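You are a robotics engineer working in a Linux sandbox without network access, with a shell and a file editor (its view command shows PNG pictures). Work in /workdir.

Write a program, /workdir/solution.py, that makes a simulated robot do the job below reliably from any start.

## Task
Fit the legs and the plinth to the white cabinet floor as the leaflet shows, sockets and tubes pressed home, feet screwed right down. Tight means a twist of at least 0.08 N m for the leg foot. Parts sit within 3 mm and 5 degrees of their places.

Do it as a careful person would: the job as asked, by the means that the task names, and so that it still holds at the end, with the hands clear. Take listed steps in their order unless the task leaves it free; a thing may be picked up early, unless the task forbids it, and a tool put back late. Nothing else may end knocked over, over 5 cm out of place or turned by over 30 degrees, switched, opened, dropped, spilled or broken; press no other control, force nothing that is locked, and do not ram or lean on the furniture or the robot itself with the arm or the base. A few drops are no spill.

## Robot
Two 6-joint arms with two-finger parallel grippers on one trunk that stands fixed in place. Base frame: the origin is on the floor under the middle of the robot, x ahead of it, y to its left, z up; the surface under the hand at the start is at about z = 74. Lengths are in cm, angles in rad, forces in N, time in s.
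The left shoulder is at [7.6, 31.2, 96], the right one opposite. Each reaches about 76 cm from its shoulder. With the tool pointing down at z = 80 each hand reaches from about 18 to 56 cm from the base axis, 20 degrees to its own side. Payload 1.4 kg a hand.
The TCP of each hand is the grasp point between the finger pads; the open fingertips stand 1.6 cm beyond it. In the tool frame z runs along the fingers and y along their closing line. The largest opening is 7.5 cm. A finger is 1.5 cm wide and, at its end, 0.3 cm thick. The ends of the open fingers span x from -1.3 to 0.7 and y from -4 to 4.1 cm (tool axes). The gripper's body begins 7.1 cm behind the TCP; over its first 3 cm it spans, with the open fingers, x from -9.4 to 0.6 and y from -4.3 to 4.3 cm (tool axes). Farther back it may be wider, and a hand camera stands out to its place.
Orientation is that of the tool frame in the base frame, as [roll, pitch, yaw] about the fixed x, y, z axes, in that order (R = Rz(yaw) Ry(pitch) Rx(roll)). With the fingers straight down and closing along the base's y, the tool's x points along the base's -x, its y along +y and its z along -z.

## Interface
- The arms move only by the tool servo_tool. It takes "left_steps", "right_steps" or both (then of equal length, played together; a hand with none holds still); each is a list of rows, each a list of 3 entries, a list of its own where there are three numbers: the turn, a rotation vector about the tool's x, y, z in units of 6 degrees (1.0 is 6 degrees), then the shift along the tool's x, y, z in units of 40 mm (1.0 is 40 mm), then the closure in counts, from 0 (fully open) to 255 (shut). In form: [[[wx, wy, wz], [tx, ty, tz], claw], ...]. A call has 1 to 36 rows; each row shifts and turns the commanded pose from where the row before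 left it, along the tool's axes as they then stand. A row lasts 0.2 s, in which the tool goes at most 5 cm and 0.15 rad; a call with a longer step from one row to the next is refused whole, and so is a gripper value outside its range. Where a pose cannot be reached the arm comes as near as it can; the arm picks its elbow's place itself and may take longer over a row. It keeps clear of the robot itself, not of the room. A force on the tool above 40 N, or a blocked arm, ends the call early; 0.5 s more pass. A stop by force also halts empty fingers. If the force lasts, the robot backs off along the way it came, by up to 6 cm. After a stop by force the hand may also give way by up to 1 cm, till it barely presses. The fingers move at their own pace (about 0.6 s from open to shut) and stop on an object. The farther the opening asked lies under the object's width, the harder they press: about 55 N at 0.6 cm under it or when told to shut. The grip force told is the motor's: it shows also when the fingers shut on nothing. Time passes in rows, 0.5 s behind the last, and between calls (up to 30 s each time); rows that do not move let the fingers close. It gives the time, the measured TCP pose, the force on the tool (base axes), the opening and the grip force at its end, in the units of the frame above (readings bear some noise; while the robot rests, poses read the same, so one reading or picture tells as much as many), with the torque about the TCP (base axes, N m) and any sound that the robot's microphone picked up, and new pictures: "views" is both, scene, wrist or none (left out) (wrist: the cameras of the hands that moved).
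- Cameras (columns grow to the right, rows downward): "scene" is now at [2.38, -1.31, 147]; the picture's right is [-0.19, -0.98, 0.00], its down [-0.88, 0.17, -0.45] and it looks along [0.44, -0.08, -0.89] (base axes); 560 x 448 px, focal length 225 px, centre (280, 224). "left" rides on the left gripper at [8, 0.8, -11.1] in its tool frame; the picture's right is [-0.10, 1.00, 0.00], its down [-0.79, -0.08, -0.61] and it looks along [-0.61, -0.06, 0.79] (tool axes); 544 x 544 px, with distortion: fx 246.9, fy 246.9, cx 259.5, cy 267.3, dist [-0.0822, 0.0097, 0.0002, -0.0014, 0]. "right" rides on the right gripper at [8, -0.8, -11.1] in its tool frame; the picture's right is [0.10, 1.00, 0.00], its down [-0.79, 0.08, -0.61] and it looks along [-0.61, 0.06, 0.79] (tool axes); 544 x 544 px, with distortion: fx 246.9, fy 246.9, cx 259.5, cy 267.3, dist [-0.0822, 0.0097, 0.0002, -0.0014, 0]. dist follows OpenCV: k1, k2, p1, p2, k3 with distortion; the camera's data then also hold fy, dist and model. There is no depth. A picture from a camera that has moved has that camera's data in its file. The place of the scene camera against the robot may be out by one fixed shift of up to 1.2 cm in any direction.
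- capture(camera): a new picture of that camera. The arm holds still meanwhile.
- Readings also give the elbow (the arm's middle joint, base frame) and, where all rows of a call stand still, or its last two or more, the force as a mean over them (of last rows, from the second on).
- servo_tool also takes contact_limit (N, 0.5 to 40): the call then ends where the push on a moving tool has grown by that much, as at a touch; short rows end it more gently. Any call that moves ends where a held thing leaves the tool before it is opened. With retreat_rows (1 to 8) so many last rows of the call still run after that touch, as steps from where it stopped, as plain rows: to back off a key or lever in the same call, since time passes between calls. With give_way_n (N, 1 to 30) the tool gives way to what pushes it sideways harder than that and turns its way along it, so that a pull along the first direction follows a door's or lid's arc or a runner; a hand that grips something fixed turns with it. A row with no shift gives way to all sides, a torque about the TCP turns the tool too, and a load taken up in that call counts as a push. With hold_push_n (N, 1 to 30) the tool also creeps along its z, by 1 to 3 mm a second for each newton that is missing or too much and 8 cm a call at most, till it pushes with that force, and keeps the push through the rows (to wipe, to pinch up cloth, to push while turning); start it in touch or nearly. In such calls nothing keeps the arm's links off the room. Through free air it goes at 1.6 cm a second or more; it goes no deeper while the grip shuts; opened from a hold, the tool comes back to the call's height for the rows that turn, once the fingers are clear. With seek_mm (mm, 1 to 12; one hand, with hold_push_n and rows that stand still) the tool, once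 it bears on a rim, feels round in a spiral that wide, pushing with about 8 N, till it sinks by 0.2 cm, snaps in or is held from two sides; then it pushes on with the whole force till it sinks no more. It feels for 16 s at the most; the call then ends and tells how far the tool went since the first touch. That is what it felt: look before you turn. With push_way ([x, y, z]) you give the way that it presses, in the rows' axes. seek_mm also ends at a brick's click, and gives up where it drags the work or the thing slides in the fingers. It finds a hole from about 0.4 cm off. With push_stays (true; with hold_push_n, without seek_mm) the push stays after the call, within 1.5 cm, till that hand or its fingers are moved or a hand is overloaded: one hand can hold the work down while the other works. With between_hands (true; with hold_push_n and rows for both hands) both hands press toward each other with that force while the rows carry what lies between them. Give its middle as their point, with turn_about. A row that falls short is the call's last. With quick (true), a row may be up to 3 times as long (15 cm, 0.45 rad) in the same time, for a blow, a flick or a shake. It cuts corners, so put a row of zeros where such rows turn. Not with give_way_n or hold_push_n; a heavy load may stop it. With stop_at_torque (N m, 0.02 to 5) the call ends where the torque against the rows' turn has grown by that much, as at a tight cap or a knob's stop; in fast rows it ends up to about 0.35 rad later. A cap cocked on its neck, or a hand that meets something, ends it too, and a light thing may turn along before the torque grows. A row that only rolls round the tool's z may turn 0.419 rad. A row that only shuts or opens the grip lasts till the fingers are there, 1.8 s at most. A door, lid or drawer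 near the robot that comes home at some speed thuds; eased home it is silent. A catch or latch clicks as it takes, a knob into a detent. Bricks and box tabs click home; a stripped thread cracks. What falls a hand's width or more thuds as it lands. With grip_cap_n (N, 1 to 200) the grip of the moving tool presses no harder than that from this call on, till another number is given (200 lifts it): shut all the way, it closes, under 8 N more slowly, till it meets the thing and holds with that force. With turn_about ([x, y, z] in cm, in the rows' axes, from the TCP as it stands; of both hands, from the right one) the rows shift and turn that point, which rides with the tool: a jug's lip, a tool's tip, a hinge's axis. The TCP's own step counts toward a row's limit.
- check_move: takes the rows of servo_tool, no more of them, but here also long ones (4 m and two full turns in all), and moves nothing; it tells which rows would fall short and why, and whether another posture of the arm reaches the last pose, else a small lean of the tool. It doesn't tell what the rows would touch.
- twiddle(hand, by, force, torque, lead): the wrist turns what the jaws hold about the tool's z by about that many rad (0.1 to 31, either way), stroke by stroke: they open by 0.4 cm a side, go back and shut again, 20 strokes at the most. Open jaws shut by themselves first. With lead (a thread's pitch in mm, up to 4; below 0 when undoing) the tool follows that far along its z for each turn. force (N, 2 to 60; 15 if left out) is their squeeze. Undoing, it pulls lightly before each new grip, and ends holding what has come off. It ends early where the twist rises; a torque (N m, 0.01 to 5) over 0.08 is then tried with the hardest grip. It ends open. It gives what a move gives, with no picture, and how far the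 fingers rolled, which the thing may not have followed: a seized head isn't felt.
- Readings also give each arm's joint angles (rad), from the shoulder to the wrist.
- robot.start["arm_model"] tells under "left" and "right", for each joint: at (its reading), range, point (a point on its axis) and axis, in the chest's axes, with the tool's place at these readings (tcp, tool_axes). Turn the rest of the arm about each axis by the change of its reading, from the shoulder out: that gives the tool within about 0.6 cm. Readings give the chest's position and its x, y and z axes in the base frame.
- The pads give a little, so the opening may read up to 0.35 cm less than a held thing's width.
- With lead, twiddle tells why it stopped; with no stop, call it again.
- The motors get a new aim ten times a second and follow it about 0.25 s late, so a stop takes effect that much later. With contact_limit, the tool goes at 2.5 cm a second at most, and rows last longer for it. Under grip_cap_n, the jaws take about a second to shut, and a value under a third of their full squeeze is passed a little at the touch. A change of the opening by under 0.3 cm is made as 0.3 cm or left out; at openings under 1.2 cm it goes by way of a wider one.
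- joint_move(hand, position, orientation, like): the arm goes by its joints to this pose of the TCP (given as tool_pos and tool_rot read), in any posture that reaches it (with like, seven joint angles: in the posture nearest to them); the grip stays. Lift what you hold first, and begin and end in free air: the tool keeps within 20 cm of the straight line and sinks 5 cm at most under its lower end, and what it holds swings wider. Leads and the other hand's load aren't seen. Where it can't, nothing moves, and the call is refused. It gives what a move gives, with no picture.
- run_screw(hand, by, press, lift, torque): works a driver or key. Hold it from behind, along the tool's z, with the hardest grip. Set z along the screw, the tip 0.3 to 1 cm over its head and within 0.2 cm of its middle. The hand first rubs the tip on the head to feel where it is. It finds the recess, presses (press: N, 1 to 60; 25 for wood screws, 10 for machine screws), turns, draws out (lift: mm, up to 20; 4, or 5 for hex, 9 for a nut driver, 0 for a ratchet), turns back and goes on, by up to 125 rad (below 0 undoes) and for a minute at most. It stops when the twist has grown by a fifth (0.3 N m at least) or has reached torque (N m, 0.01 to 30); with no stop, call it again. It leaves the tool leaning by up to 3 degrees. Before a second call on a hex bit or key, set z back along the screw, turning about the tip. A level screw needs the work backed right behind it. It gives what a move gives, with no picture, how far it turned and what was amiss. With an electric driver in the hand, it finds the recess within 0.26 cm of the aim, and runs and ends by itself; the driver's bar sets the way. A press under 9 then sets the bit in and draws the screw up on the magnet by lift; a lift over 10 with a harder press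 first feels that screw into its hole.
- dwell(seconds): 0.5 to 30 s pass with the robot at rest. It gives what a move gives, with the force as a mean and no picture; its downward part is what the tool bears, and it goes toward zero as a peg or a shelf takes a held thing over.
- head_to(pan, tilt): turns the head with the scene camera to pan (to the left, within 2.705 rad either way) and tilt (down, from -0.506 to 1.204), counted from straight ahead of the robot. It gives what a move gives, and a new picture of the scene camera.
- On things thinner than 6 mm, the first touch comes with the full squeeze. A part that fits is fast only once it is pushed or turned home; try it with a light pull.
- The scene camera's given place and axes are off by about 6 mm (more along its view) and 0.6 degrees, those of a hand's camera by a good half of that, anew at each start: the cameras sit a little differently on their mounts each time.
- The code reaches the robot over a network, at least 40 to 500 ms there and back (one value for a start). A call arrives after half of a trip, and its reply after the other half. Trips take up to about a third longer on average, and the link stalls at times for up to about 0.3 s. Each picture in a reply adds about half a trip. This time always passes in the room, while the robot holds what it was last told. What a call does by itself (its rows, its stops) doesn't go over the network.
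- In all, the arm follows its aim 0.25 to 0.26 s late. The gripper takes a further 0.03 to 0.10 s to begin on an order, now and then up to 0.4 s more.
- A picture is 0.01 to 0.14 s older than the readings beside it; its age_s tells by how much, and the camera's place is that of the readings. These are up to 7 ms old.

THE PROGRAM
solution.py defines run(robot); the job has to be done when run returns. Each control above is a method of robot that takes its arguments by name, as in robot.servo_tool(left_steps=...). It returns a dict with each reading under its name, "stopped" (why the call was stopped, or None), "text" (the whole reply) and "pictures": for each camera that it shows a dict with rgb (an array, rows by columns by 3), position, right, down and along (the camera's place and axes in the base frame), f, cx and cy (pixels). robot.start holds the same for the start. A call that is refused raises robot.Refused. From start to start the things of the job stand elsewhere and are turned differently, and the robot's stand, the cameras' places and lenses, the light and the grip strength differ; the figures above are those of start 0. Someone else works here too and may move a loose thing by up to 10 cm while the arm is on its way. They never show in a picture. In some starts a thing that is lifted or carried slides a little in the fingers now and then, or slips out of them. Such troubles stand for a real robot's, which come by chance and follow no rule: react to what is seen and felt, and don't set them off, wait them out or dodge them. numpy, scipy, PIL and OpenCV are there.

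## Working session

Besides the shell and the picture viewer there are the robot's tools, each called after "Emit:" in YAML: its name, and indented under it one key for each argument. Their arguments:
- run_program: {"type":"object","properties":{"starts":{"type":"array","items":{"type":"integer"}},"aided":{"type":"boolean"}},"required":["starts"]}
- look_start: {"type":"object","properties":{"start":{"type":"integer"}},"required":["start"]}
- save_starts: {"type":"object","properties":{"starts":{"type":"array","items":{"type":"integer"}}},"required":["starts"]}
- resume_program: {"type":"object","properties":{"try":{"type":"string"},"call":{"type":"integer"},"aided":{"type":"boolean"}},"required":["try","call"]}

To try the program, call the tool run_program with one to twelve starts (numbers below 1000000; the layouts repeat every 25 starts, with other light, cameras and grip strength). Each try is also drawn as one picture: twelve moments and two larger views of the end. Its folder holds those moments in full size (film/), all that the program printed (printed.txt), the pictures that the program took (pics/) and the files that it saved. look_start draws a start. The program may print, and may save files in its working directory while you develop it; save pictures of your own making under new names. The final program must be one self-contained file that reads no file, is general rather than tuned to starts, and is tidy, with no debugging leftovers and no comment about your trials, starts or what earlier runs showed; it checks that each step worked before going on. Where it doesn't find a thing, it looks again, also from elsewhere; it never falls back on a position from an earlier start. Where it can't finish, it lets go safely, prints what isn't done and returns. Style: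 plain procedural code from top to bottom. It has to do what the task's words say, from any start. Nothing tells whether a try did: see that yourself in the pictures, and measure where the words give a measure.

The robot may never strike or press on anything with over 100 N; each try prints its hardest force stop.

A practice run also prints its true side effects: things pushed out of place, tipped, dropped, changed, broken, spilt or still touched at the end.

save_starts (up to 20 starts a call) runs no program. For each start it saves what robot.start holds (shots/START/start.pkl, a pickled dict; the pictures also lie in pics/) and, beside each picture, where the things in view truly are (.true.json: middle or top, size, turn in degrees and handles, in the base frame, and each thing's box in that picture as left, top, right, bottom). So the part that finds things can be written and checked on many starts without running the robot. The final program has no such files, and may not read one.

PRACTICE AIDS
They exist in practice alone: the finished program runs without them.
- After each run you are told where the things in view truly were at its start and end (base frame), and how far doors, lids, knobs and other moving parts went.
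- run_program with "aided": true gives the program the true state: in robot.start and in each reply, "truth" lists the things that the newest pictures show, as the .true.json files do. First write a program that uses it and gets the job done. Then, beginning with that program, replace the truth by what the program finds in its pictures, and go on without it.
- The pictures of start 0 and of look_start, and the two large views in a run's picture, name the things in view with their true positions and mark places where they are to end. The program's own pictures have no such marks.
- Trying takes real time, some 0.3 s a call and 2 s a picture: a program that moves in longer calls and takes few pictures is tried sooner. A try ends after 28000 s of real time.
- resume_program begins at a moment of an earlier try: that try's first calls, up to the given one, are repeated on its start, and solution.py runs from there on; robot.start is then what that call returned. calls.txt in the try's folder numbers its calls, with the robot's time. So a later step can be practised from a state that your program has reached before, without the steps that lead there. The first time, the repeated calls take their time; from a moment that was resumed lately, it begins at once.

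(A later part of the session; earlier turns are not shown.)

```bash
cd /workdir && cat src/i_look.py
```

```text
# ---------------------------------------------------------------- looking round

def aimed(arm, place, slant=0, sideways=0, roll=0):
    """A tool pose at a place; the fingers slant away from the shoulder (degrees)."""
    out = np.asarray(place) - spot(arm.shoulder)
    return (shift(place) @ turn(Z, np.arctan2(out[..., 1], out[..., 0])) @ turn(Y, -slant * DEG)
            @ turn(X, sideways * DEG) @ turn(Z, roll * DEG) @ DOWN)


def mask_arms(view):
    """Mark the pixels that the arms cover, but for the one that bears the camera."""
    for arm in job.arms:
        if arm is not view.arm:
            points, radii = arm_balls(arm, arm.q[None], arm.opening, bool(arm.load))
            depths = apply(inv(view.pose), points[0])[:, 2]
            for pixel, radius, depth in zip(project(view, points[0]), radii, depths):
                if depth > 5:
                    cv2.circle(view.free, pixel.astype(int).tolist(), int((radius + 2) * view.lens[0, 0] / depth), 0, -1)
    return view


def scene_view():
    for arm in job.arms:
        park(arm)
    picture = job.robot.capture(camera="scene")["pictures"]["scene"]
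    return chart(mask_arms(make_view(picture, job.base @ given_camera(picture))))


def find_work_frame():
    for arm in job.arms:
        follow(arm, swing_path(arm.q, rest_posture(arm)), rest=0)
    for pan, tilt in [(-0.1, 1.05), (0.3, 0.9), (-0.5, 0.9), (0, 1.2)]:
        job.robot.head_to(pan=pan, tilt=tilt)
        job.robot.dwell(seconds=0.5)
        picture = job.robot.capture(camera="scene")["pictures"]["scene"]
        floor = find_floor(make_view(picture, given_camera(picture)))
        if floor is not None:
            job.base = inv(floor)
            for arm in job.arms:
                arm.shoulder = job.base @ arm.root
            return
    raise Setback("the cabinet floor is not in sight")


def calibrate_arm(arm):
    """Look at the floor's holes from several sides, to learn where the hand truly is."""
    side, views = arm.side, []
    for place, slant, sideways, roll in [
            ([-2, 4 * side, 22], 10, 0, 0), ([-4, 0, 16], 20, 15 * side, 60 * side),
            ([-4, 0, 16], 20, -15 * side, -60 * side), ([-4, 6 * side, 14], 40, 0, 0),
            ([0, 0, 26], 5, 0, 0), ([0, -4 * side, 20], 15, 0, 30), ([-2, 0, 18], 15, 0, -30)]:
        inward, more = unit((spot(arm.shoulder) - place) * [1, 1, 0]), np.arange(20)
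        postures = posture(arm, aimed(arm, place + np.outer(more, inward), slant + 2 * more, sideways, roll))
        postures = postures[postures[:, 2] > STRETCHED + 0.15]
        if len(postures) and len(views) < 4:
            follow(arm, swing_path(arm.q, postures[0]), picture=True)
            view = hand_view(arm)
            if view.holes >= SURE_HOLES:
                views.append(chart(mask_arms(view)))
    follow(arm, swing_path(arm.q, raised(arm, arm.q, 22, 4)), rest=0)
    follow(arm, swing_path(arm.q, rest_posture(arm)), rest=0)
    if len(views) < 2:
        raise Setback(f"the {arm.name} hand's camera does not find the floor's holes")
    return views


def outlooks(arm):
    """Postures, new ones each time and clear of all that is known, from which the hand's camera sees the table."""
    bearing, out, height, slant, roll = job.dice.uniform([-1.1, 24, 8, -20, -80], [1.1, 68, 25, 45, 80], (4000, 5)).T
    places = np.c_[spot(arm.shoulder)[:2] + np.c_[np.cos(bearing), np.sin(bearing)] * out[:, None], height]
    postures = posture(arm, aimed(arm, places, slant, 0, roll), 0.2)
    postures = postures[postures[:, 2] > STRETCHED]
    return postures[arm_gaps(arm, postures, 7.5, job.things + job.bench).min(0) > 3]


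def sight_worth(view, pose, points, normals, near):
    """How well a camera at a pose sees small faces that should be seen from this near."""
    way = spot(pose) - points
    facing = np.sum(unit(way) * normals, 1)
    worth = np.clip((1.4 * facing - 0.4) * (near / norm(way, axis=1)) ** 2, 0, 0.6)
    return worth * (sample(view.free, project(view, points + 2 * np.array([X, -X, Y, -Y])[:, None], pose)).min(0) > 0.99)


def look_at(points, normals, near, views, most):
    """Add views from the hands till the points are seen well, each from two sides."""
    def seen(view, pose):
        stand_in = Record(**{**vars(view), "pose": pose})
        return sight_worth(view, pose, points, normals, near) * in_sight(stand_in, points, small)

    small = [thing for thing in job.things if thing.kind is not PLINTH and thing.seat is None]
    need = np.maximum(1 - sum(seen(view, view.pose) for view in views), np.zeros(len(points)))
    options = [Record(arm=arm, q=q, pose=tool_pose(arm, q) @ arm.mount, checked=False)
               for arm in job.arms if not arm.load for q in outlooks(arm)]
    worth = np.array([sight_worth(option.arm.sample_view, option.pose, points, normals, near) for option in options])
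    eyes, chosen = np.array([spot(option.pose) for option in options]), []
    while len(chosen) < most:
        gains = np.minimum(worth, need) @ need
        best = options[gains.argmax()]
        if gains.max() < 0.1 + 0.008 * len(points):
            break
        if best.checked:
            chosen.append(best)
            need = np.maximum(need - worth[gains.argmax()], 0)
            worth[norm(eyes - spot(best.pose), axis=1) < 7] = 0
        else:
            best.checked = True
            worth[gains.argmax()] = seen(best.arm.sample_view, best.pose)
    for option in sorted(chosen, key=lambda option: (option.arm.side, -option.arm.side * option.q[0])):
        ready_fingers(option.arm, 7.5)
        travel(option.arm, tool_pose(option.arm, option.q), picture=True)
        views.append(chart(mask_arms(hand_view(option.arm))))


def survey(views, centre=(0, 0, 0), radius=np.inf):
    """Find the loose parts round a place anew, with a closer look at what is in doubt."""
    def within(points):
        return norm((points - centre)[..., :2], axis=-1) < radius

    grid = MAP[::15, ::15][job.table_top[::15, ::15]] + 0.5 * Z
    in_reach = np.min([norm(grid - spot(arm.shoulder), axis=1) for arm in job.arms], 0) < 80
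    look_at(grid[in_reach & within(grid) & (grid[:, 0] < 32) & (abs(grid[:, 1]) < 58)], Z, min(2 * radius, 32), views, 9)
    stale = [thing for kind in SMALL_PARTS for thing in loose(kind) if within(middle(thing))]
    job.things = [thing for thing in job.things if thing not in stale]
    kept = loose(TUBE)
    faces = [(place, Z) for place in find_parts(views, job.table_top & widened(within(MAP), 2), strict=True)]
    region = np.any([norm(MAP - place, axis=2) < 5 for place, _ in faces], 0)
    for tube in (tube for tube in loose(TUBE) if tube not in kept):
        judge_mouth(tube, views)
        if tube.mouth < 1:
            ends = [(spot(tube.pose), -tube.pose[:3, 2]), (spot(tube.pose, TUBE.height * Z), tube.pose[:3, 2])]
            faces.append(max(ends, key=lambda end: end[1] @ (Z - X)))
    if faces:
        print('  closer', np.array(faces)[:, 0].round().astype(int).tolist())  #D
        known, count = loose(TUBE), len(views)
        look_at(*np.swapaxes(faces, 0, 1), 18, views, 7)
        find_parts(views, region)
        for tube in loose(TUBE):
            judge_mouth(tube, views[count:] if tube in known else views)
    survey_note()  #D


def missing(kind):
    return sum(thing.kind is kind for thing in job.things) < kind.count


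def loose(kind):
    return [thing for thing in job.things if thing.kind is kind and thing.seat is None]


def first_look():
    job.things, job.bench = [], []
    find_work_frame()
    views = [scene_view()]
    dump(views[0])  #D
    for arm in job.arms:
        views += calibrate_arm(arm)
        arm.sample_view = Record(**{key: vars(views[-1])[key] for key in ("free", "lens", "dist")})
    find_bench(views)
    pose = find_plinth(views)
    if pose is not None:
        job.things.append(make_thing(PLINTH, pose))
        job.bench.append(make_thing(RACK, pose))
    survey(views)


def cover(view, thing):
    """How well a thing's silhouette is filled with a part's colours, from -1 to 1."""
    signs = part_signs(view, [thing])[silhouette(view, thing.kind.shape, thing.pose) > 0]
    return signs.sum() / (abs(signs).sum() + 10)


def close_look(arm, thing):
    """Set a loose part's pose right from above, unless it is hidden. Tells whether all is about as it was planned."""
    view = chart(hand_view(arm))
    if thing.kind is not PLINTH and in_sight(view, apply(thing.pose, thing.kind.edges[:, :3]), [thing]).mean() < 0.25:
        print('  hidden')  #D
        return True
    tilts = 4 * (thing.kind is FOOT)
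    pose, share = fit(view, thing.kind, thing.pose, spread([0.35, 0.35, 0.01], [tilts, tilts, 6]), [thing])
    change, thing.pose = step_to(thing.pose, pose), pose
    print(f'  close v{DEV.n - 1} {share:.2f} cover {cover(view, thing):.2f} cal {view.holes} {view.share:.2f} {view.chi:.0f}', mmdeg(change), versus(thing.kind, pose))  #D
    if share < (0.35 if thing.kind is PLINTH else np.interp(cover(view, thing), [-1, 0.3, 0.7, 0.9], [0.75, 0.35, 0.35, 0.25])):
        job.things.remove(thing)
        raise Setback(f"the {thing.kind.name} is not where it was")
    known = len(job.things)
    find_parts([view], norm(MAP - middle(thing), axis=2) < 9, strict=True)
    turned = thing.kind is TUBE and judge_mouth(thing, [view])
    return len(job.things) == known and not turned and norm(change[:3]) < 0.8 and norm(change[3:]) < 7 * DEG


def look_in_hand(arm):
    """See how the load sits in the fingers: about as it was taken, slid down a little, or otherwise."""
    view, kind = hand_view(arm), arm.load.kind
    pose = view.tool @ arm.grip
    tool_axes, own_axes = (np.kron(np.eye(2), T[:3, :3].T) for T in (view.tool, pose))
    snug, slack = (np.r_[spread(shifts, turns) @ tool_axes, spread([0, 0, 0.02 * kind.height], [0, 0, spin]) @ own_axes]
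                   for shifts, turns, spin in [([0.09, 0.06, 0.09], [0.7, 0.5, 0.7], 3), ([0.35, 0.06, 0.35], [2, 6, 2], 6)])
    fits = [fit(view, kind, shift(-sunk * Z) @ pose, steps, [arm.load]) for sunk, steps in [(0, snug), (0.5, 1.3 * snug), (0, slack)]]
    print(f'  in hand v{DEV.n - 1} cal {view.holes} {view.share:.2f} {view.chi:.0f}', *('%.2f' % f[1] for f in fits), *((mmdeg(step_to(pose, f[0])), versus(kind, f[0])) for f in [fits[np.argmax(np.array([f[1] for f in fits]) - [0, 0.06, 0.18])]]))  #D
    pose, share = fits[np.argmax(np.array([share for _, share in fits]) - [0, 0.06, 0.18])]
    if share > 0.3:
        arm.grip, arm.load.pose = inv(view.tool) @ pose, pose
        if pose[2, 2] > 0.9 and upside_down(arm.load, [view]):
            arm.grip = arm.grip @ END_FOR_END
            raise Setback("the leg tube is upside down")
```

```bash
cd /workdir && cat src/g_find.py
```

```text
# ---------------------------------------------------------------- finding things
# Pictures are laid out on one map at the height of the cabinet floor. A thing is where its
# silhouettes from all these points of view cover its colour best.

CELL = 0.2
MAP = plane_grid(np.arange(-40, 48, CELL), np.arange(-80, 80, CELL), FLOOR_TOP).astype(np.float32)


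def cells(view, points):
    """Column and row of the map in which points appear."""
    eye = spot(view.pose)
    flat = eye + (points - eye) * (eye[2] - FLOOR_TOP) / np.maximum(eye[2] - points[..., 2:], 1.0)
    return ((flat - MAP[0, 0])[..., 1::-1] / CELL).astype(np.float32)


def silhouette(view, shape, pose, corner=(0, 0), size=MAP.shape[1::-1]):
    mask = np.zeros(size[::-1], np.uint8)
    for prism in shape:
        outer = cv2.convexHull(cells(view, apply(pose, rims(prism))).reshape(-1, 2))
        cv2.fillConvexPoly(mask, np.int32((outer - corner) * 16), 1, shift=4)
        if prism[7]:
            area, gap = cv2.intersectConvexConvex(*cells(view, apply(pose, rims(prism, bore=True))))
            if area > 1:
                cv2.fillConvexPoly(mask, np.int32((gap - corner) * 16), 0, shift=4)
    return mask


def widened(mask, by):
    cross = np.ones((2 * int(abs(by) / CELL) + 1,) * 2, np.uint8)
    return (cv2.dilate if by > 0 else cv2.erode)(mask.astype(np.uint8), cross) > 0


def chart(view):
    """Lay a picture out on the map: how light, warm and red each cell is, and its weight.

    Grey is what lies between the picture's darkest shades and the cabinet floor's white.
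    """
    pixels = project(view, MAP)
    colours = colours_at(view, pixels)
    light = colours.mean(2) + 1
    steep = unit(spot(view.pose) - MAP)[..., 2]
    view.weight = np.float32((sample(view.free, pixels) > 0.99) * np.clip(1.6 * steep - 0.6, 0, 1))
    view.board = silhouette(view, FLOOR.shape, np.eye(4))
    board = widened(view.board, -2) & (view.weight > 0.2)
    camera = view.arm.name if view.arm else "scene"
    if board.sum() * CELL ** 2 > 60:
        job.whites[camera] = np.percentile(colours[board], 70, axis=0)
    white = job.whites.get(camera, np.full(3, 180.0))
    shades = view.smooth[::4, ::4].reshape(-1, 3) / 256
    black = np.median(shades[shades.sum(1).argsort()[len(shades) // 20:len(shades) // 7]], 0)
    grey = black + np.multiply.outer(light - black.mean(), (white - black) / (white - black).mean())
    tint = np.float32((colours - grey) / light[..., None])
    view.looks = np.float16([light / white.mean(), tint[..., 0] - tint[..., 2], tint[..., 0] - tint[..., 1]])
    return view


def agreed(views, signs):
    """The mean, over the views that see a cell, of their signs for and against."""
    return sum(signs) / (sum(view.weight * (sign != 0) for view, sign in zip(views, signs)) + 0.2)


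def edge_maps(view, row, column, half=80):
    """How surely an edge runs through each cell near one, for each of eight directions."""
    fine = (np.arange(-2 * half, 2 * half) - 0.5) * CELL / 2
    colours = colours_at(view, project(view, MAP[row, column] + plane_grid(fine, fine, 0)))
    pixel = norm(MAP[row, column] - spot(view.pose)) / view.lens[0, 0] / (CELL / 2)
    colours = cv2.GaussianBlur(colours, (0, 0), 0.8)
    maps = np.zeros((8, len(MAP) + 2 * half, len(MAP[0]) + 2 * half), np.uint8)
    down, right = np.gradient(colours, axis=(0, 1))
    across = np.arctan2(2 * np.sum(down * right, 2), np.sum(right ** 2 - down ** 2, 2)) / 2
    change = (right * np.cos(across)[..., None] + down * np.sin(across)[..., None]) * max(pixel, 1)
    size, strength = norm(change, axis=2), contrast(change, colours)
    grid, step = np.indices(size.shape)[::-1].transpose(1, 2, 0), np.dstack([np.cos(across), np.sin(across)])
    strength *= (size >= sample(size, grid + step)) & (size >= sample(size, grid - step))
    for k in range(8):
        aligned = cv2.dilate(np.float32(strength * np.sin(across - k * np.pi / 8) ** 10), np.ones((3, 3)))
        maps[k, row:row + 2 * half, column:column + 2 * half] = 255 * cv2.resize(
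            cv2.GaussianBlur(aligned, (0, 0), 1.0), None, fx=0.5, fy=0.5, interpolation=cv2.INTER_AREA)
    return maps[:, half:-half, half:-half]


def best_match(views, signs, kind, poses, reach, edges=()):
    """Shift each pose by up to reach; give the one whose silhouettes and edges fit best."""
    best, steps = Record(merit=-np.inf), int(reach / CELL)
    limits, window = (steps, np.array(MAP.shape[1::-1]) - steps - 1), (2 * steps + 1,) * 2
    for pose in poses:
        filled, traced = np.zeros((2, *window), np.float32)
        area = 0
        for view, sign in zip(views, signs):
            extent = cells(view, apply(pose, kind.edges[::3, :3]))
            low, high = np.clip([extent.min(0) - 2, extent.max(0) + 3], *limits).astype(int)
            patch = sign[low[1] - steps:high[1] + steps, low[0] - steps:high[0] + steps]
            if (high > low).all() and patch.any():
                mask = silhouette(view, kind.shape, pose, low, high - low) * np.float32(CELL ** 2)
                filled += cv2.matchTemplate(patch, mask, cv2.TM_CCORR)
                area += np.sum(mask * abs(patch[steps:-steps, steps:-steps]))
        for view, (maps, weight) in zip(views, edges):
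            lines = outline(kind, spot(inv(pose), spot(view.pose)))
            at = cells(view, apply(pose, lines[:, :3]))
            way = cells(view, apply(pose, lines[:, :3] + kind.gap * lines[:, 3:])) - at
            column, row = np.clip(np.rint(at), *limits).astype(int).T
            lengths = np.minimum(norm(way, axis=1) * CELL, kind.gap) * weight[row, column]
            ways = np.rint(np.arctan2(way[:, 1], way[:, 0]) * 8 / np.pi).astype(int) % 8
            found = sliding_window_view(maps, window, (1, 2))[ways, row - steps, column - steps]
            traced += np.tensordot(lengths / 255, found, 1) - 0.25 * lengths.sum()
        _, merit, _, (column, row) = cv2.minMaxLoc(filled + 4 * traced)
        if merit > best.merit:
            best = Record(kind=kind, merit=merit, edges=4 * traced[row, column], area=area,
                          pose=shift(np.array([row - steps, column - steps, 0]) * CELL) @ pose)
    return best


def spun(kind, pose, degrees):
    """A pose turned about the upright through the thing's middle."""
    centre = shift(spot(pose, kind.middle))
    return centre @ turn(Z, np.asarray(degrees) * DEG) @ inv(centre) @ pose


def find_large(views, kind, colour, yaws):
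    """The pose of a large upright thing whose colour stands out, or None."""
    signs = [np.clip(colour(*np.float32(view.looks)), -1, 1) * view.weight * job.table_top for view in views]
    count, _, stats, middles = cv2.connectedComponentsWithStats(np.uint8(widened(agreed(views, signs) > 0.3, -0.4)))
    if count < 2:
        return None
    column, row = middles[1 + stats[1:, 4].argmax()].astype(int)
    useful = np.argsort([-np.maximum(sign, 0).sum() for sign in signs])[:5]
    views, signs = [views[k] for k in useful], [signs[k] for k in useful]
    pose = shift((MAP[row, column] - kind.middle) * [1, 1, 0])
    for turns, reach in [(yaws, 12), (range(-12, 13, 4), 5), (range(-3, 4), 1)]:
        pose[2, 3] = FLOOR_TOP * np.all(abs(spot(pose, kind.middle)[:2]) < FLOOR_HALF)
        best = best_match(views, signs, kind, spun(kind, pose, turns), reach)
        pose = best.pose
    return pose if best.merit > 0.3 * best.area else None


def find_table(view):
    """The table ends at the first long straight edge before and beside the cabinet floor."""
    eye, (light, warm, _) = spot(view.pose), np.float32(view.looks)
    looks = cv2.GaussianBlur(np.dstack([np.log(light), 2 * warm]), (0, 0), 2)
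    xs, ys = MAP[:, 0, 0], MAP[0, :, 1]
    across, along = looks[:, abs(ys) < 56], looks[abs(xs - 14) < 34].swapaxes(0, 1)
    ends = []
    for axis, side, line, strip in [(0, -1, xs, across), (1, -1, ys, along), (1, 1, ys, along)]:
        line = side * (eye[axis] + (line - eye[axis]) * eye[2] / (eye[2] - FLOOR_TOP))
        change = np.percentile(norm(np.gradient(strip, axis=0), axis=2), 30 - 15 * axis, axis=1)
        change *= line > FLOOR_HALF[axis] + 3
        ends.append(side * line[change >= 0.5 * change.max()].min())
    return make_kind("table", [box((ends[0], xs[-1]), ends[1:], (-3, 0))], gap=4)


def find_bench(views):
    """Find the table and what stays on it; the first view is the scene camera's."""
    table = find_table(views[0])
    job.bench = [make_thing(kind, np.eye(4)) for kind in (table, FLOOR, STOPS)]
    job.bench.append(make_thing(TRUNK, np.mean([shoulder_pose(arm) @ inv(arm.root) for arm in job.arms], 0)))
    job.table_top = distance(table.shape, MAP * [1, 1, 0]) <= 0
    behind = np.float32(MAP[..., 0] > FLOOR_HALF[0] + 2)
    for kind, colour, yaws in [
            (BLOCK, lambda light, warm, red: (red - 0.33 * warm - 0.045) / 0.02, range(0, 90, 15)),
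            (LEAFLET, lambda light, warm, red: np.minimum(0.13 - warm, light - 0.5) / 0.07 * behind, (-15, 0, 15))]:
        pose = find_large(views, kind, colour, yaws)
        if pose is not None:
            job.bench.append(make_thing(kind, pose))


def find_plinth(views):
    """The green board is found by its colour, and its front by the dark slots."""
    pose = find_large(views, PLINTH, lambda light, warm, red: (-0.04 - red) / 0.04, range(0, 180, 15))
    if pose is None:
        return None
    slots = np.array([[-0.7, y + dy, z] for y in (-10.5, 10.5) for dy in (-1, 0, 1) for z in (3.7, 4.5)])
    poses, darkness = [pose, pose @ shift(1.6 * X) @ turn(Z, np.pi)], [0, 0]
    for view in views:
        side = int(spot(inv(pose), spot(view.pose))[0] > 0.8)
        facing = -unit(spot(inv(poses[side]), spot(view.pose)))[0]
        darkness[side] += facing * darker(view, apply(poses[side], slots), apply(poses[side], slots + [0.7, 0, 3.5]))
    return poses[np.argmax(darkness)]


def part_signs(view, ignore=()):
    """For each cell: above zero where a small part shows, below where none does."""
    board, (light, warm, _) = widened(view.board, 0.5), np.float32(view.looks)
    around = [cv2.morphologyEx(light * mask, cv2.MORPH_CLOSE, np.ones((45, 45))) for mask in (board, ~board)]
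    dark = np.log(np.where(board, *around) / light)
    sign = np.clip((0.075 + 0.2 * dark - warm) / 0.07, -1, 1)
    sign[board] = np.minimum(sign, np.clip((dark - 0.2) / 0.12, -1, 1))[board]
    known = np.zeros(sign.shape, bool)
    for thing in job.bench[3:] + job.things:
        mask = silhouette(view, thing.kind.shape, thing.pose)
        if thing.kind is BLOCK:
            sign[(mask > 0) & (sign < 0)] *= 0.3
        elif thing not in ignore:
            known |= widened(mask, 0.3 + 0.02 * thing.kind.size)
    view.unexplained = np.float16(np.sqrt(view.weight) * ~known)
    beyond = silhouette(view, job.bench[0].kind.shape, np.eye(4)) == 0
    return np.float32(np.where(known | beyond, np.minimum(sign, 0), sign) * view.weight)


def levels_near(place):
    """The heights at which a part near this place may rest."""
    levels = set()
    for point in place * [1, 1, 0] + 0.5 * Z + 1.5 * np.array([X, -X, Y, -Y]):
        under = [item.kind for item in job.bench if item.kind in (FLOOR, BLOCK)
                 and (abs(spot(inv(item.pose), point)) < abs(item.kind.edges[:, :3]).max(0)).all()]
        levels |= {0} if not under else {FLOOR_TOP} if under[0] is FLOOR else {3.0, 0.8}
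    return levels


def mouth_sign(view, pose):
    """Above zero if a tube's mouth is at the end where this pose has it: a closed end shades off evenly."""
    eye = spot(inv(pose), spot(view.pose))
    end = TUBE.height * Z * (eye[2] > TUBE.middle[2])
    facing = unit(eye - end)[2] * (not 0 < eye[2] < TUBE.height)
    pixel = norm(eye - end) / view.lens[0, 0] / max(abs(facing), 0.01)
    grid = plane_grid(*[np.linspace(-1.4, 1.4, 29)] * 2, 0)
    face, radii = apply(pose, end + grid), norm(grid, axis=2)
    inner, rim = radii < 1.25 - 2 * pixel, abs(radii - 1.28) < 0.05
    if pixel > 0.25 or not in_sight(view, face[inner] + 0.5 * np.sign(facing) * pose[:3, 2]).all():
        return 0.0
    light = np.log(1 + sample(cv2.GaussianBlur(view.rgb.mean(2), (0, 0), 1.0), project(view, face)))
    light -= (grid + Z) @ np.linalg.lstsq(grid[inner] + Z, light[inner], rcond=None)[0]
    uneven = np.ptp(np.percentile(light[inner], [8, 92])) + 0.4 * (np.median(light[rim]) - light[radii < 0.7].mean())
    view.uneven = (uneven, facing, 100 * pixel)  #D
    return np.sign(facing) * np.clip((uneven - 0.115) / 0.05, -1.3, 2) * min(0.12 / pixel, 1.2) ** 2


def judge_mouth(thing, views):
    """Weigh which end of a tube is open; turn its pose end for end, and tell so, if need be."""
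    for view in views:
        pose, share = fit(view, TUBE, thing.pose, spread([0.15, 0.15, 0], [0, 0, 2]), [thing])
        thing.mouth += mouth_sign(view, pose) * (share > 0.45)
        if share > 0.45 and hasattr(view, 'uneven'): mouth_note(view, pose)  #D
    wrong = thing.mouth < 0
    if wrong:
        thing.pose, thing.mouth = thing.pose @ END_FOR_END, -thing.mouth
    return wrong


def upside_down(thing, views):
    """Whether a thing is a tube that a look from near by shows with its mouth down."""
    thing.mouth = min(thing.mouth, 0.5)
    return thing.kind is TUBE and judge_mouth(thing, views)


def guess_part(views, signs, row, column):
    """The small parts that may explain a spot on the map, the likeliest first."""
    place = MAP[row, column]
    worth = [abs(sign[row - 20:row + 20, column - 20:column + 20]).sum() / norm(spot(view.pose) - place)
             for view, sign in zip(views, signs)]
    useful = np.argsort(worth)[::-1][:4]
    views, signs = [views[k] for k in useful], [np.minimum(signs[k], 0.4 * signs[k]) for k in useful]
    edges = [(edge_maps(view, row, column), view.unexplained) for view in views]
    guesses = []
    for usual in (True, False):
        for level, kind in product(levels_near(place), SMALL_PARTS):
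            for lie in kind.lies[:kind.rests] if usual else kind.lies[kind.rests:]:
                if level != 0.8 or (kind is FOOT and lie == (0, 0)):
                    guess = best_match(views, signs, kind, shift([*place[:2], level]) @ resting(kind, lie, 24), 3.6, edges)
                    guess = best_match(views, signs, kind, spun(kind, guess.pose, range(-12, 13, 4)), 0.6, edges)
                    depth = -gaps_to(job.bench + job.things, apply(guess.pose, kind.edges[None, :, :3]), 0).min()
                    guess.merit -= 8 * (not usual) + 30 * max(depth - 0.4, 0)
                    guesses.append(guess)
        guesses.sort(key=lambda guess: -guess.merit)
        if guesses[0].edges > 12 * len(views) and guesses[0].merit > 1.4 * guesses[1].merit:
            break
    return guesses


def find_parts(views, region, strict=False):
    """Add the small parts that these views show in a region of the map; give the doubtful places."""
    signs = [part_signs(view) for view in views]
    untried = np.float32(widened(job.table_top, 1) & region)
    doubtful = []
    for _ in range(30):
        likely = cv2.GaussianBlur(np.maximum(agreed(views, signs), 0), (0, 0), 1.2 / CELL) * untried
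        _, peak, _, (column, row) = cv2.minMaxLoc(likely)
        if peak < 0.2:
            break
        cv2.circle(untried, (column, row), int(3.5 / CELL), 0, -1)
        best, *others = guess_part(views, signs, row, column)
        rival = next((other.merit for other in others if not best.kind is other.kind is TUBE), 0)
        lead = min(best.merit, best.edges + 8) - 0.5 * best.area
        found = (lead > 25 and best.merit > rival + 15) or (lead > 9 and missing(best.kind) and not strict)
        guess_note(found, peak, best, others, strict)  #D
        if found:
            job.things.append(make_thing(best.kind, best.pose))
            for view, sign in zip(views, signs):
                mask = widened(silhouette(view, best.kind.shape, best.pose), 0.5)
                sign[mask & (sign > 0)], view.unexplained[mask] = -0.01, 0
        elif lead > 0:
            doubtful.append(spot(best.pose, best.kind.middle))
        if all(kind.count == sum(thing.kind is kind for thing in job.things) for kind in SMALL_PARTS):
            return []
    return doubtful
```

```bash
cd /workdir && cat src/j_hand.py src/k_job.py src/z_run.py
```

```text
# ---------------------------------------------------------------- handling parts

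def load_pose(arm):
    return tool_pose(arm) @ arm.grip


def holds(arm):
    return abs(arm.opening + 0.08 - arm.width) < min(0.4, arm.width / 2)


def take(plan):
    """Pick a part up as planned; False if a close look calls for a new plan."""
    arm, thing, before = plan.arm, plan.thing, plan.thing.pose
    print(f'take {thing.kind.name} {middle(thing).round()} {arm.name} slant {lean(plan.pick @ DOWN) / DEG:.0f} moves {plan.moves} cost {plan.cost:.0f}')  #D
    ready_fingers(arm, plan.opening)
    travel(arm, shift(HOVER * Z) @ plan.pick, picture=True)
    if not close_look(arm, thing):
        return False
    change = step_to(before, thing.pose)[3:]
    if thing.kind.symmetry > 4:
        change -= before[:3, 2] * (before[:3, 2] @ change)
    pick = shift(middle(thing)) @ turn(change) @ shift(-spot(before, thing.kind.middle)) @ plan.pick
    if np.isinf(strain(arm, pick, HOVER)):
        return False
    land(arm, pick, height=HOVER)
    close_in(arm, pick)
    set_fingers(arm, 0, 4)
    print(f'  shut {arm.opening}', mmdeg(step_to(pick, tool_pose(arm))))  #D
    job.things.remove(thing)
    arm.width = plan.width
    arm.grip = arm.first_grip = nudged(np.eye(4), step_to(np.eye(4), inv(tool_pose(arm)) @ pick) * [1, 0, 1, 0, 1, 0]) @ plan.grip
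    if not holds(arm):
        set_fingers(arm, plan.opening, 3)
        raise Setback(f"the fingers missed the {thing.kind.name}")
    arm.load = thing
    follow(arm, upward_path(arm, HOVER), rest=0)
    return True


def let_go(arm, rise=HOVER):
    """Open the fingers and draw the hand up, ready for a picture."""
    thing = arm.load
    thing.pose, arm.load = load_pose(arm), None
    job.things.append(thing)
    set_fingers(arm, arm.width + 1.3, 3)
    follow(arm, upward_path(arm, rise), picture=True)


def hold_over(arm, place, rise):
    """Carry the load to this height over a place, and see how it sits in the fingers."""
    travel(arm, shift(rise * Z) @ place @ inv(arm.grip), picture=True)
    if not holds(arm):
        raise Setback(f"the {arm.load.kind.name} slipped in the fingers")
    look_in_hand(arm)


def put_down(arm, place):
    thing = arm.load
    land(arm, place @ inv(arm.grip), 0.2)
    let_go(arm)
    thing.pose = place


def set_aside(arm):
    """Put the load down wherever that is easiest."""
    follow(arm, upward_path(arm, 2), rest=0)
    places = PLINTH_STANDS if arm.load.kind is PLINTH else way_stations(arm.load)
    poses, arm.width = places @ inv(arm.grip), arm.opening + 0.08
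    place = places[with_crowding(strain(arm, poses, HOVER), arm, poses, arm.width + 1.3, all_but(arm.load)).argmin()]
    hold_over(arm, place, HOVER)
    put_down(arm, place)


def drag_nearer(plan):
    """Move a far part with the fingertips, and find it again."""
    arm, thing, before = plan.arm, plan.thing, middle(plan.thing)
    print(f'drag {thing.kind.name} {before.round()} by {(spot(plan.poses[-1]) - spot(plan.poses[0]))[:2].round()} turn {step_to(np.eye(4), plan.motion)[5] / DEG:.0f} slant {lean(plan.poses[0] @ DOWN) / DEG:.0f} opening {plan.opening} cost {plan.cost:.0f}')  #D
    ready_fingers(arm, max(plan.opening, 3))
    travel(arm, shift(HOVER * Z) @ plan.poses[0], picture=True)
    if close_look(arm, thing):
        shifts = shift(middle(thing) - before + np.outer(np.arange(0, 1, 0.1), unit(spot(arm.shoulder) - before) * [1, 1, 0]))
        poses = shifts[np.isfinite(strain(arm, shifts @ plan.poses[0], HOVER)).argmax()] @ plan.poses
        arm.claw = closure(plan.opening)
        land(arm, poses[0], height=HOVER)
        if not plan.rolls:
            close_in(arm, poses[0])
        print('    landed', mmdeg(step_to(poses[0], tool_pose(arm))), arm.motor)  #D
        path = posture(arm, np.concatenate([nudged(a, np.outer([1 / 3, 2 / 3, 1], step_to(a, b)))
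                                            for a, b in zip(poses, poses[1:])]), -0.1)
        job.squeeze = 10
        set_fingers(arm, 0, 4)
        print('    pinched', arm.opening)  #D
        follow(arm, path[~np.isnan(path[:, 0])], rest=1)
        job.squeeze = 200
        set_fingers(arm, plan.opening)
        thing.pose = plan.motion @ thing.pose
        follow(arm, upward_path(arm, HOVER), rest=0)
        print('    dragged', versus(thing.kind, thing.pose))  #D
        survey([], (before + 2 * middle(thing)) / 3, 11)


def bring(kind, goals):
    """Bring one of the loose parts of a kind over one of the goals; gives the arm and that goal."""
    candidates = [thing for thing in loose(kind) if norm((middle(thing) - spot(goals[0]))[:2]) < 6] or loose(kind)
    for _ in range(16):
        plans = [plan_carry(thing, goals) for thing in candidates]
        drags = [plan_drag(thing) for thing in candidates] if all(plan.cost > TOUCH_COST for plan in plans) else []
        plan = min(plans + drags, key=lambda plan: plan.cost, default=Record(cost=np.inf))
        if np.isinf(plan.cost):
            raise Setback(f"there is no {kind.name} that can be taken")
        candidates = [plan.thing]
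        if plan in drags:
            drag_nearer(plan)
            candidates = loose(kind)
        elif take(plan):
            hold_over(plan.arm, plan.place, kind.entry + 2 if plan.moves == 1 else HOVER)
            if plan.moves == 1:
                print(f'  hover slant {lean(tool_pose(plan.arm) @ DOWN) / DEG:.0f} v{DEV.n - 1} q', plan.arm.motor)  #D
                return plan.arm, plan.place
            put_down(plan.arm, plan.place)
    raise Setback(f"the {kind.name} can't be brought to its place")


def push(arm, forces, point, pose=None, picture=False):
    """Press down at a point of the tool, with one force a row, on the way to a pose."""
    q = arm.q if pose is None else posture(arm, pose, -0.05)
    q = np.where(np.isnan(q), arm.q, q)
    commands = []
    for force in forces:
        arm.effort = effort_for(arm, q, force, point)
        commands.append(motor_command(arm, q, np.clip((q - arm.q) / 0.005, -1, 1), arm.effort))
    picture = picture or DEV.pics  #D
    send(arm, commands, picture)


def best_aim(misses, stretch):
    """The shift from its reckoned place at which a hole most likely is, after these misses."""
    grid = plane_grid(*[np.linspace(-0.5, 0.5, 41)] * 2, 0).reshape(-1, 3)
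    chance = (1 + (norm(grid, axis=1) / 0.13) ** 2) ** -2.5
    for miss in misses:
        chance *= 1 - 0.85 * np.exp(-(norm((grid - np.linalg.solve(stretch, miss))[:, :2], axis=1) / 0.09) ** 2)
    return stretch @ grid[chance.argmax()]


# ---------------------------------------------------------------- the steps of the job

FIRM_PRESS = [6, 14, 20, 25, 29, 32]
FIRM_TWIST = 0.15                                              # N m, beyond the wrist's own friction


def seats(kind, leg):
    return shift(LEGS[leg] + kind.home * Z) @ turn(Z, np.arange(kind.symmetry) * 2 * np.pi / kind.symmetry)


def feel_in(arm, goal, depth, force):
    """Set the load on its seat again and again, till a push sinks it by this depth.

    The place of a tube's lower end is least certain across the fingers' closing line.
    """
    kind, misses, strays = arm.load.kind, [], [np.zeros(3)]
    rim, across = shift(kind.entry * Z) @ goal, np.cross(tool_pose(arm)[:3, 1], Z)
    stretch = np.eye(3) + (kind is TUBE) * (0.3 * np.eye(3) + np.outer(across, across))
    for attempt in range(1, 25):
        aim = best_aim(misses, stretch) - np.mean(strays[-3:], 0)
        land(arm, shift(aim) @ rim @ inv(arm.grip), 0.25)
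        miss = step_to(rim, load_pose(arm))[:3] * [1, 1, 0]
        if norm(miss - aim) > 1.5:
            raise Setback(f"something is in the way of the {kind.name}")
        strays.append(np.clip(miss - aim, -0.6, 0.6))
        push(arm, [force / 2, force, force], spot(arm.grip), shift(miss - 1.5 * depth * Z) @ rim @ inv(arm.grip))
        print('    land', (best_aim(misses, stretch)[:2] * 10).round(1), (miss[:2] * 10).round(1), mmdeg(step_to(rim, load_pose(arm))), versus(kind, rim) * DEV.pics, job.heard)  #D
        misses.append(step_to(rim, load_pose(arm))[:3])
        if misses[-1][2] < -depth:
            return
        push(arm, [force / 3, 0], spot(arm.grip))
        if attempt % 4 == 0:
            follow(arm, upward_path(arm, 1.5), picture=True)
            arm.grip = arm.first_grip
            look_in_hand(arm)
    raise Setback(f"the {kind.name} does not go onto its seat")


def press(arm, pose, point, forces):
    """Press a point of the tool down toward a pose, harder and harder, till a part snaps in."""
    force = forces[0] / 2
    for harder in forces:
        miss = step_to(pose, tool_pose(arm))
        if "snap" in job.heard or miss[2] < -0.6 or norm(miss[:2]) > 1.0:
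            break
        try:
            push(arm, [(force + harder) / 2, harder, harder], point, shift(miss[:3] * [1, 1, 0]) @ pose)
        except Setback:
            print('    stopped')  #D
            return
        print(f'    {harder}N', mmdeg(step_to(pose, tool_pose(arm))), job.heard, arm.reply[arm.name + '_force'][2], arm.opening)  #D
        force = harder
    push(arm, [force / 2, 1, 0], point)


def press_in_grip(arm, goal, forces):
    press(arm, goal @ inv(arm.grip), spot(arm.grip), forces)
    return "snap" in job.heard


def set_socket(arm, goal):
    feel_in(arm, goal, 0.2, 14)
    return press_in_grip(arm, goal, [21])


def set_tube(arm, goal):
    feel_in(arm, goal, 0.5, 4)
    return press_in_grip(arm, goal, [10, 16, 20, 24])


def set_clip(arm, goal):
    feel_in(arm, goal, 0.5, 3)
    follow(arm, straight_path(arm, shift(-0.2 * Z) @ goal @ inv(arm.grip), 10), press=2)
    press_in_grip(arm, goal, [7])
    return True


def set_foot(arm, goal):
    feel_in(arm, goal, 0.55, 3)
    push(arm, [1, 0], spot(arm.grip))
    return False


def inspect(thing, leg, views):
    """See that a part sits on its seat, and how deep. If it is askew or upside down it counts as loose, else as lost."""
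    kind = thing.kind
    seat = max(seats(kind, leg), key=lambda seat: seat[:3, 0] @ thing.pose[:3, 0])
    plays = [(0.07, 1.5)] + [(0.15, 6)] * (kind is TUBE and not thing.fast)
    fits = [fit(view, kind, shift(height * Z) @ seat, spread([aside, aside, 0.3], [tilt, tilt, 4]), [thing])
            for view, height, (aside, tilt) in product(views, np.arange(0, kind.entry, 0.6), plays)]
    pose, share = max(fits, key=lambda entry: entry[1] - 0.015 * lean(entry[0]) / DEG, default=(seat, 0))
    print(f'  SET {kind.name} {leg} fast {thing.fast} v{DEV.n - 1} {share:.2f}', mmdeg(step_to(seat, pose)), versus(kind, seat))  #D
    if share < 0.45:
        job.things.remove(thing)
        return False
    thing.fast = thing.fast and pose[2, 3] < kind.home + (0.6 if "snap" in job.heard else 0.3)
    thing.pose = seat if thing.fast else pose
    askew = kind is TUBE and lean(pose) > 5 * DEG
    thing.seat = leg if thing.fast or not (upside_down(thing, views) or askew) else None
    return thing.seat == leg


def set_part(kind, leg, skill):
    """Bring a loose part onto its seat, let go of it and see that it sits there."""
    arm, goal = bring(kind, seats(kind, leg))
    thing = arm.load
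    thing.fast = skill(arm, goal)
    let_go(arm, HOVER + 4 * (kind is CLIP))
    if not inspect(thing, leg, [hand_view(arm)]):
        raise Setback(f"the {kind.name} does not sit on its seat")
    return thing


def press_home(thing):
    """Press a socket by its plate, or a tube or a clip by its rim, with both fingertips till it is home."""
    kind = thing.kind
    height, opening, forces = {SOCKET: (1.25, 4.7, FIRM_PRESS), TUBE: (TUBE.height, 2.55, FIRM_PRESS),
                               CLIP: (1.6, 3.5, [4, 7, 10])}[kind]
    around, slant = (a.ravel() * DEG for a in np.meshgrid(np.arange(0, 360, 10), np.arange(-50, 51, 5)))
    tips = np.c_[np.clip(-5 * slant, -0.6, 0.5), 0 * slant, 0 * slant + 1.55]
    poses = shift(spot(thing.pose, height * Z)) @ turn(Z, around) @ turn(Y, slant) @ DOWN @ shift(-tips)
    drawbacks = 4 * slant ** 2 + 20 * (kind is CLIP) * np.sin(around) ** 4
    costs = np.array([with_crowding(strain(arm, poses, HOVER) + drawbacks + parked(arm), arm, poses, opening,
                                    all_but(thing)) for arm in job.arms])
    if np.isinf(costs.min()):
        raise Setback("the fingertips don't reach")
    a, best = np.unravel_index(costs.argmin(), costs.shape)
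    arm, rise, job.heard = job.arms[a], HOVER + 4 * (kind is CLIP), ""
    travel(arm, shift(rise * Z) @ poses[best], rest=0)
    set_fingers(arm, opening, picture=kind is TUBE)
    aim, home = poses[best], shift((kind.home - thing.pose[2, 3]) * Z) @ poses[best]
    if kind is TUBE and not inspect(thing, thing.seat, [hand_view(arm)]):
        raise Setback("the leg tube does not sit right")
    print(f'  tips slant {slant[best] / DEG:.0f} mouth {thing.mouth:.1f}')  #D
    for _ in range(5):
        land(arm, shift(0.3 * Z) @ aim)
        aside = spot(inv(poses[best]) @ tool_pose(arm))[1]
        if abs(aside) < 0.12:
            break
        aim = aim @ shift(-0.6 * aside * Y)
    press(arm, home, tips[best], forces)
    follow(arm, upward_path(arm, rise), picture=True)
    thing.presses += 1
    thing.fast = "snap" in job.heard or kind is CLIP or thing.presses > 2
    if inspect(thing, thing.seat, [hand_view(arm)]) and thing.pose[2, 3] > kind.home + kind.entry - 0.2:
        thing.seat = None
    if not thing.fast or thing not in job.things:
        raise Setback(f"the {kind.name} has not gone home")


def plan_stroke(foot):
    """The arm, its grasp and the angles of the longest easy stroke that turns a foot clockwise."""
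    angles = np.arange(36) * -10 * DEG
    best = Record(merit=0)
    for arm, slant in product(job.arms, np.arange(-40, 51, 5) * DEG):
        grasp = shift(2.8 * Z) @ turn(Y, -slant) @ DOWN @ shift([0.3, 0, -0.4])
        poses = shift(spot(foot.pose)) @ turn(Z, angles) @ grasp
        costs = strain(arm, shift((FOOT.home - foot.pose[2, 3]) * Z) @ poses, 4.0)
        costs = with_crowding(costs, arm, poses, 7.0, all_but(foot))
        for first, count in product(range(36), range(4, 21)):
            span = np.take(costs, range(first, first + count), mode="wrap")
            merit = (count - 1) / (count + 6) / (1 + 0.1 * span.max() + 0.1 * span.mean() + 0.05 * parked(arm))
            if merit > best.merit:
                best = Record(merit=merit, arm=arm, grasp=grasp, angles=angles[first] + angles[[0, count - 1]])
    if not best.merit:
        raise Setback("no hand can turn the foot")
    return best.arm, best.grasp, best.angles


def stroke_path(arm, place, grasp, first, last, lead=0.0):
    """Postures that take a grasp round a foot from one angle to another, rising by lead in each turn."""
    speeds = np.minimum(*[np.arange(1, abs(first - last) / 0.13 + 4)[::way] for way in (1, -1)]).clip(0, 3)
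    turned = (last - first) * np.r_[0, np.cumsum(speeds) / speeds.sum()]
    path = posture(arm, shift(np.outer(turned / (2 * np.pi) * lead, Z)) @ place @ turn(Z, first + turned) @ grasp, -0.1)
    if np.isnan(path).any():
        raise Setback("a pose is out of reach")
    return path


def screw_down(foot):
    """Turn a foot stroke by stroke, till it is right down and has twice withstood a firm twist.

    The fingers squeeze only as hard as that takes: they slip well before they could lever the leg out.
    """
    arm, grasp, (first, last) = plan_stroke(foot)
    print(f'  stroke {arm.name} slant {lean(grasp @ DOWN) / DEG:.0f} span {(first - last) / DEG:.0f}')  #D
    ready_fingers(arm, 6.5)
    place = shift(LEGS[foot.seat] + foot.pose[2, 3] * Z)
    start, withstood, free_twists = min(first, last + angle_left(foot)), 0, []
    travel(arm, shift(2.7 * Z) @ place @ turn(Z, start) @ grasp)
    land(arm, place @ turn(Z, start) @ grasp, height=2.5)
    job.squeeze = 9
    for _ in range(int(8 * 2 * np.pi / (first - last))):
        set_fingers(arm, 0, 4)
        a = step_to(place @ turn(Z, start) @ grasp, tool_pose(arm)), arm.opening, arm.reply[arm.name + '_grip_force']  #D
        try:
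            follow(arm, stroke_path(arm, place, grasp, start, last, PITCH), rest=1, press=3)
            twist = arm.reply[arm.name + "_moment"][2]
        except Setback:
            twist = np.inf
        b = step_to(place @ turn(Z, last) @ grasp, tool_pose(arm)), arm.opening, twist, round((start - last) / DEG)  #D
        set_fingers(arm, 6.5, 2)
        take_up_command(arm)
        start = min(first, last + angle_left(foot, start - last))
        follow(arm, stroke_path(arm, place, grasp, last, start), picture=True)
        pose, share = fit(hand_view(arm), FOOT, place, spread([0.05, 0.05, 0.3], [1, 1, 0]), [foot])
        print(f'    v{DEV.n - 1} shut', mmdeg(a[0])[:-15], *a[1:], 'end', mmdeg(b[0]), *b[1:], f'z {pose[2, 3]:.2f} {share:.2f}', versus(FOOT, pose))  #D
        if share < 0.35:
            job.things.remove(foot)
            raise Setback("the leg foot is not in its tube")
        foot.pose = place = shift(LEGS[foot.seat] + pose[2, 3] * Z)
        if pose[2, 3] > FOOT.home + 0.18:
            free_twists.append(twist)
        elif twist > np.median(free_twists[-5:] or 0.1) + FIRM_TWIST:
            withstood += 1
        elif pose[2, 3] < FOOT.home + 0.11:
            job.squeeze = min(job.squeeze + 3, 24)
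        if withstood == 2:
            job.squeeze, foot.fast = 200, True
            follow(arm, upward_path(arm, HOVER), rest=0)
            return
    raise Setback("the leg foot does not get tight")


def angle_left(foot, turned=0.0):
    """How far a foot has yet to be turned, with a good bit to spare."""
    return max((foot.pose[2, 3] - FOOT.home) / PITCH * 2 * np.pi - turned, 0) + 50 * DEG


# ---------------------------------------------------------------- the job

def seated(kind, leg):
    return next((thing for thing in job.things if thing.kind is kind and thing.seat == leg), None)


def steps_left():
    return [(kind, leg) for kind in SMALL_PARTS + [PLINTH] for leg in range(kind.count)
            if not (seated(kind, leg) and seated(kind, leg).fast)]


def fit_part(kind, leg):
    if kind is PLINTH:
        return fit_plinth()
    skill, finish = {SOCKET: (set_socket, press_home), TUBE: (set_tube, press_home),
                     CLIP: (set_clip, press_home), FOOT: (set_foot, screw_down)}[kind]
    job.heard = ""
    thing = seated(kind, leg) or set_part(kind, leg, skill)
    if not thing.fast:
        finish(thing)


def sunk(arm):
    """Whether the load has already gone into a seat."""
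    kind, place = arm.load.kind, spot(load_pose(arm))
    return norm((LEGS - place)[:, :2], axis=1).min() < 0.6 and place[2] < kind.home + kind.entry - 0.3


def free_hands():
    """Let go safely of whatever the hands hold, and draw them up."""
    job.squeeze = 200
    for arm in job.arms:
        arm.thrust = 0
        if arm.opening < 0.12:
            arm.load = None
        if arm.load and sunk(arm):
            let_go(arm, HOVER + 4)
        elif arm.load:
            set_aside(arm)
        elif job.bench and not parked(arm):
            set_fingers(arm, arm.opening + 1.0, 3)
            follow(arm, upward_path(arm, max(14 - tool_pose(arm)[2, 3], 0)), rest=0)


def recover(kind, leg, thorough):
    """After a setback: free the hands and find out anew where things are."""
    busy = [arm for arm in job.arms if not parked(arm)]
    place = spot(tool_pose(busy[0])) if busy else LEGS[leg]
    for arm in busy:
        arm.shunned.append(arm.motor)
    free_hands()
    if kind is PLINTH:
        if missing(PLINTH) or thorough:
            job.things = [thing for thing in job.things if thing.kind is not PLINTH]
            views = [scene_view()]
            look_at(place * [1, 1, 0] + plane_grid(*[np.arange(-12, 13, 6)] * 2, 3).reshape(-1, 3), Z, 32, views, 3)
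            pose = find_plinth(views)
            job.things += [] if pose is None else [make_thing(PLINTH, pose)]
        return
    views = []
    if not seated(kind, leg) and norm((place - LEGS[leg])[:2]) < 6:
        job.things = [thing for thing in job.things if thing.seat is not None or norm((middle(thing) - LEGS[leg])[:2]) > 3]
        look_at(LEGS[[leg]] + (kind.home + kind.height) * Z, Z, 14, views, 2)
        job.things.append(make_thing(kind, seats(kind, leg)[0]))
        job.things[-1].fast = kind is not FOOT and "snap" in job.heard
        below = seated(SOCKET if kind is TUBE else TUBE, leg)
        if not inspect(job.things[-1], leg, views) and below and "pop" in job.heard and not inspect(below, leg, views):
            raise Setback(f"the {below.kind.name} has come off")
    if not seated(kind, leg):
        if missing(kind):
            survey(views, place, 14)
        if missing(kind) or thorough:
            survey(views + [scene_view()])


def persist(kind, leg):
    """Work at one step, with a fresh look and a fresh plan after each setback, till another one is due."""
    for arm in job.arms:
        arm.shunned = []
    for attempt in range(10):
        try:
            if attempt:
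                recover(kind, leg, thorough=attempt % 3 == 0)
            fit_part(kind, leg)
        except Setback as why:
            print(f"Setback with {kind.name} {leg + 1}: {why}")
        if steps_left()[:1] != [(kind, leg)]:
            return True
    return False


def work():
    for _ in range(len(steps_left()) + 6):
        if not steps_left() or not persist(*steps_left()[0]):
            break
    steps = steps_left()
    for _ in range(3):
        try:
            if steps:
                free_hands()
            for arm in job.arms:
                park(arm)
        except Setback as why:
            print(f"Setback in clearing the hands: {why}")
    print("Not done: " + ", ".join(f"{kind.name} {leg + 1}" for kind, leg in steps) if steps else "All parts are fitted.")


def run(robot):
    robot = Spy(robot)  #D
    vars(job).update(robot=robot, things=[], bench=[], whites={}, heard="", squeeze=200, dice=np.random.default_rng(0))
    job.arms = [make_arm("left", 1), make_arm("right", -1)]
    for _ in range(3):
        try:
            first_look()
        except Setback as why:
            print(f"Setback in looking round: {why}")
        else:
            return work()
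    print("Not done: no part is fitted.")
```

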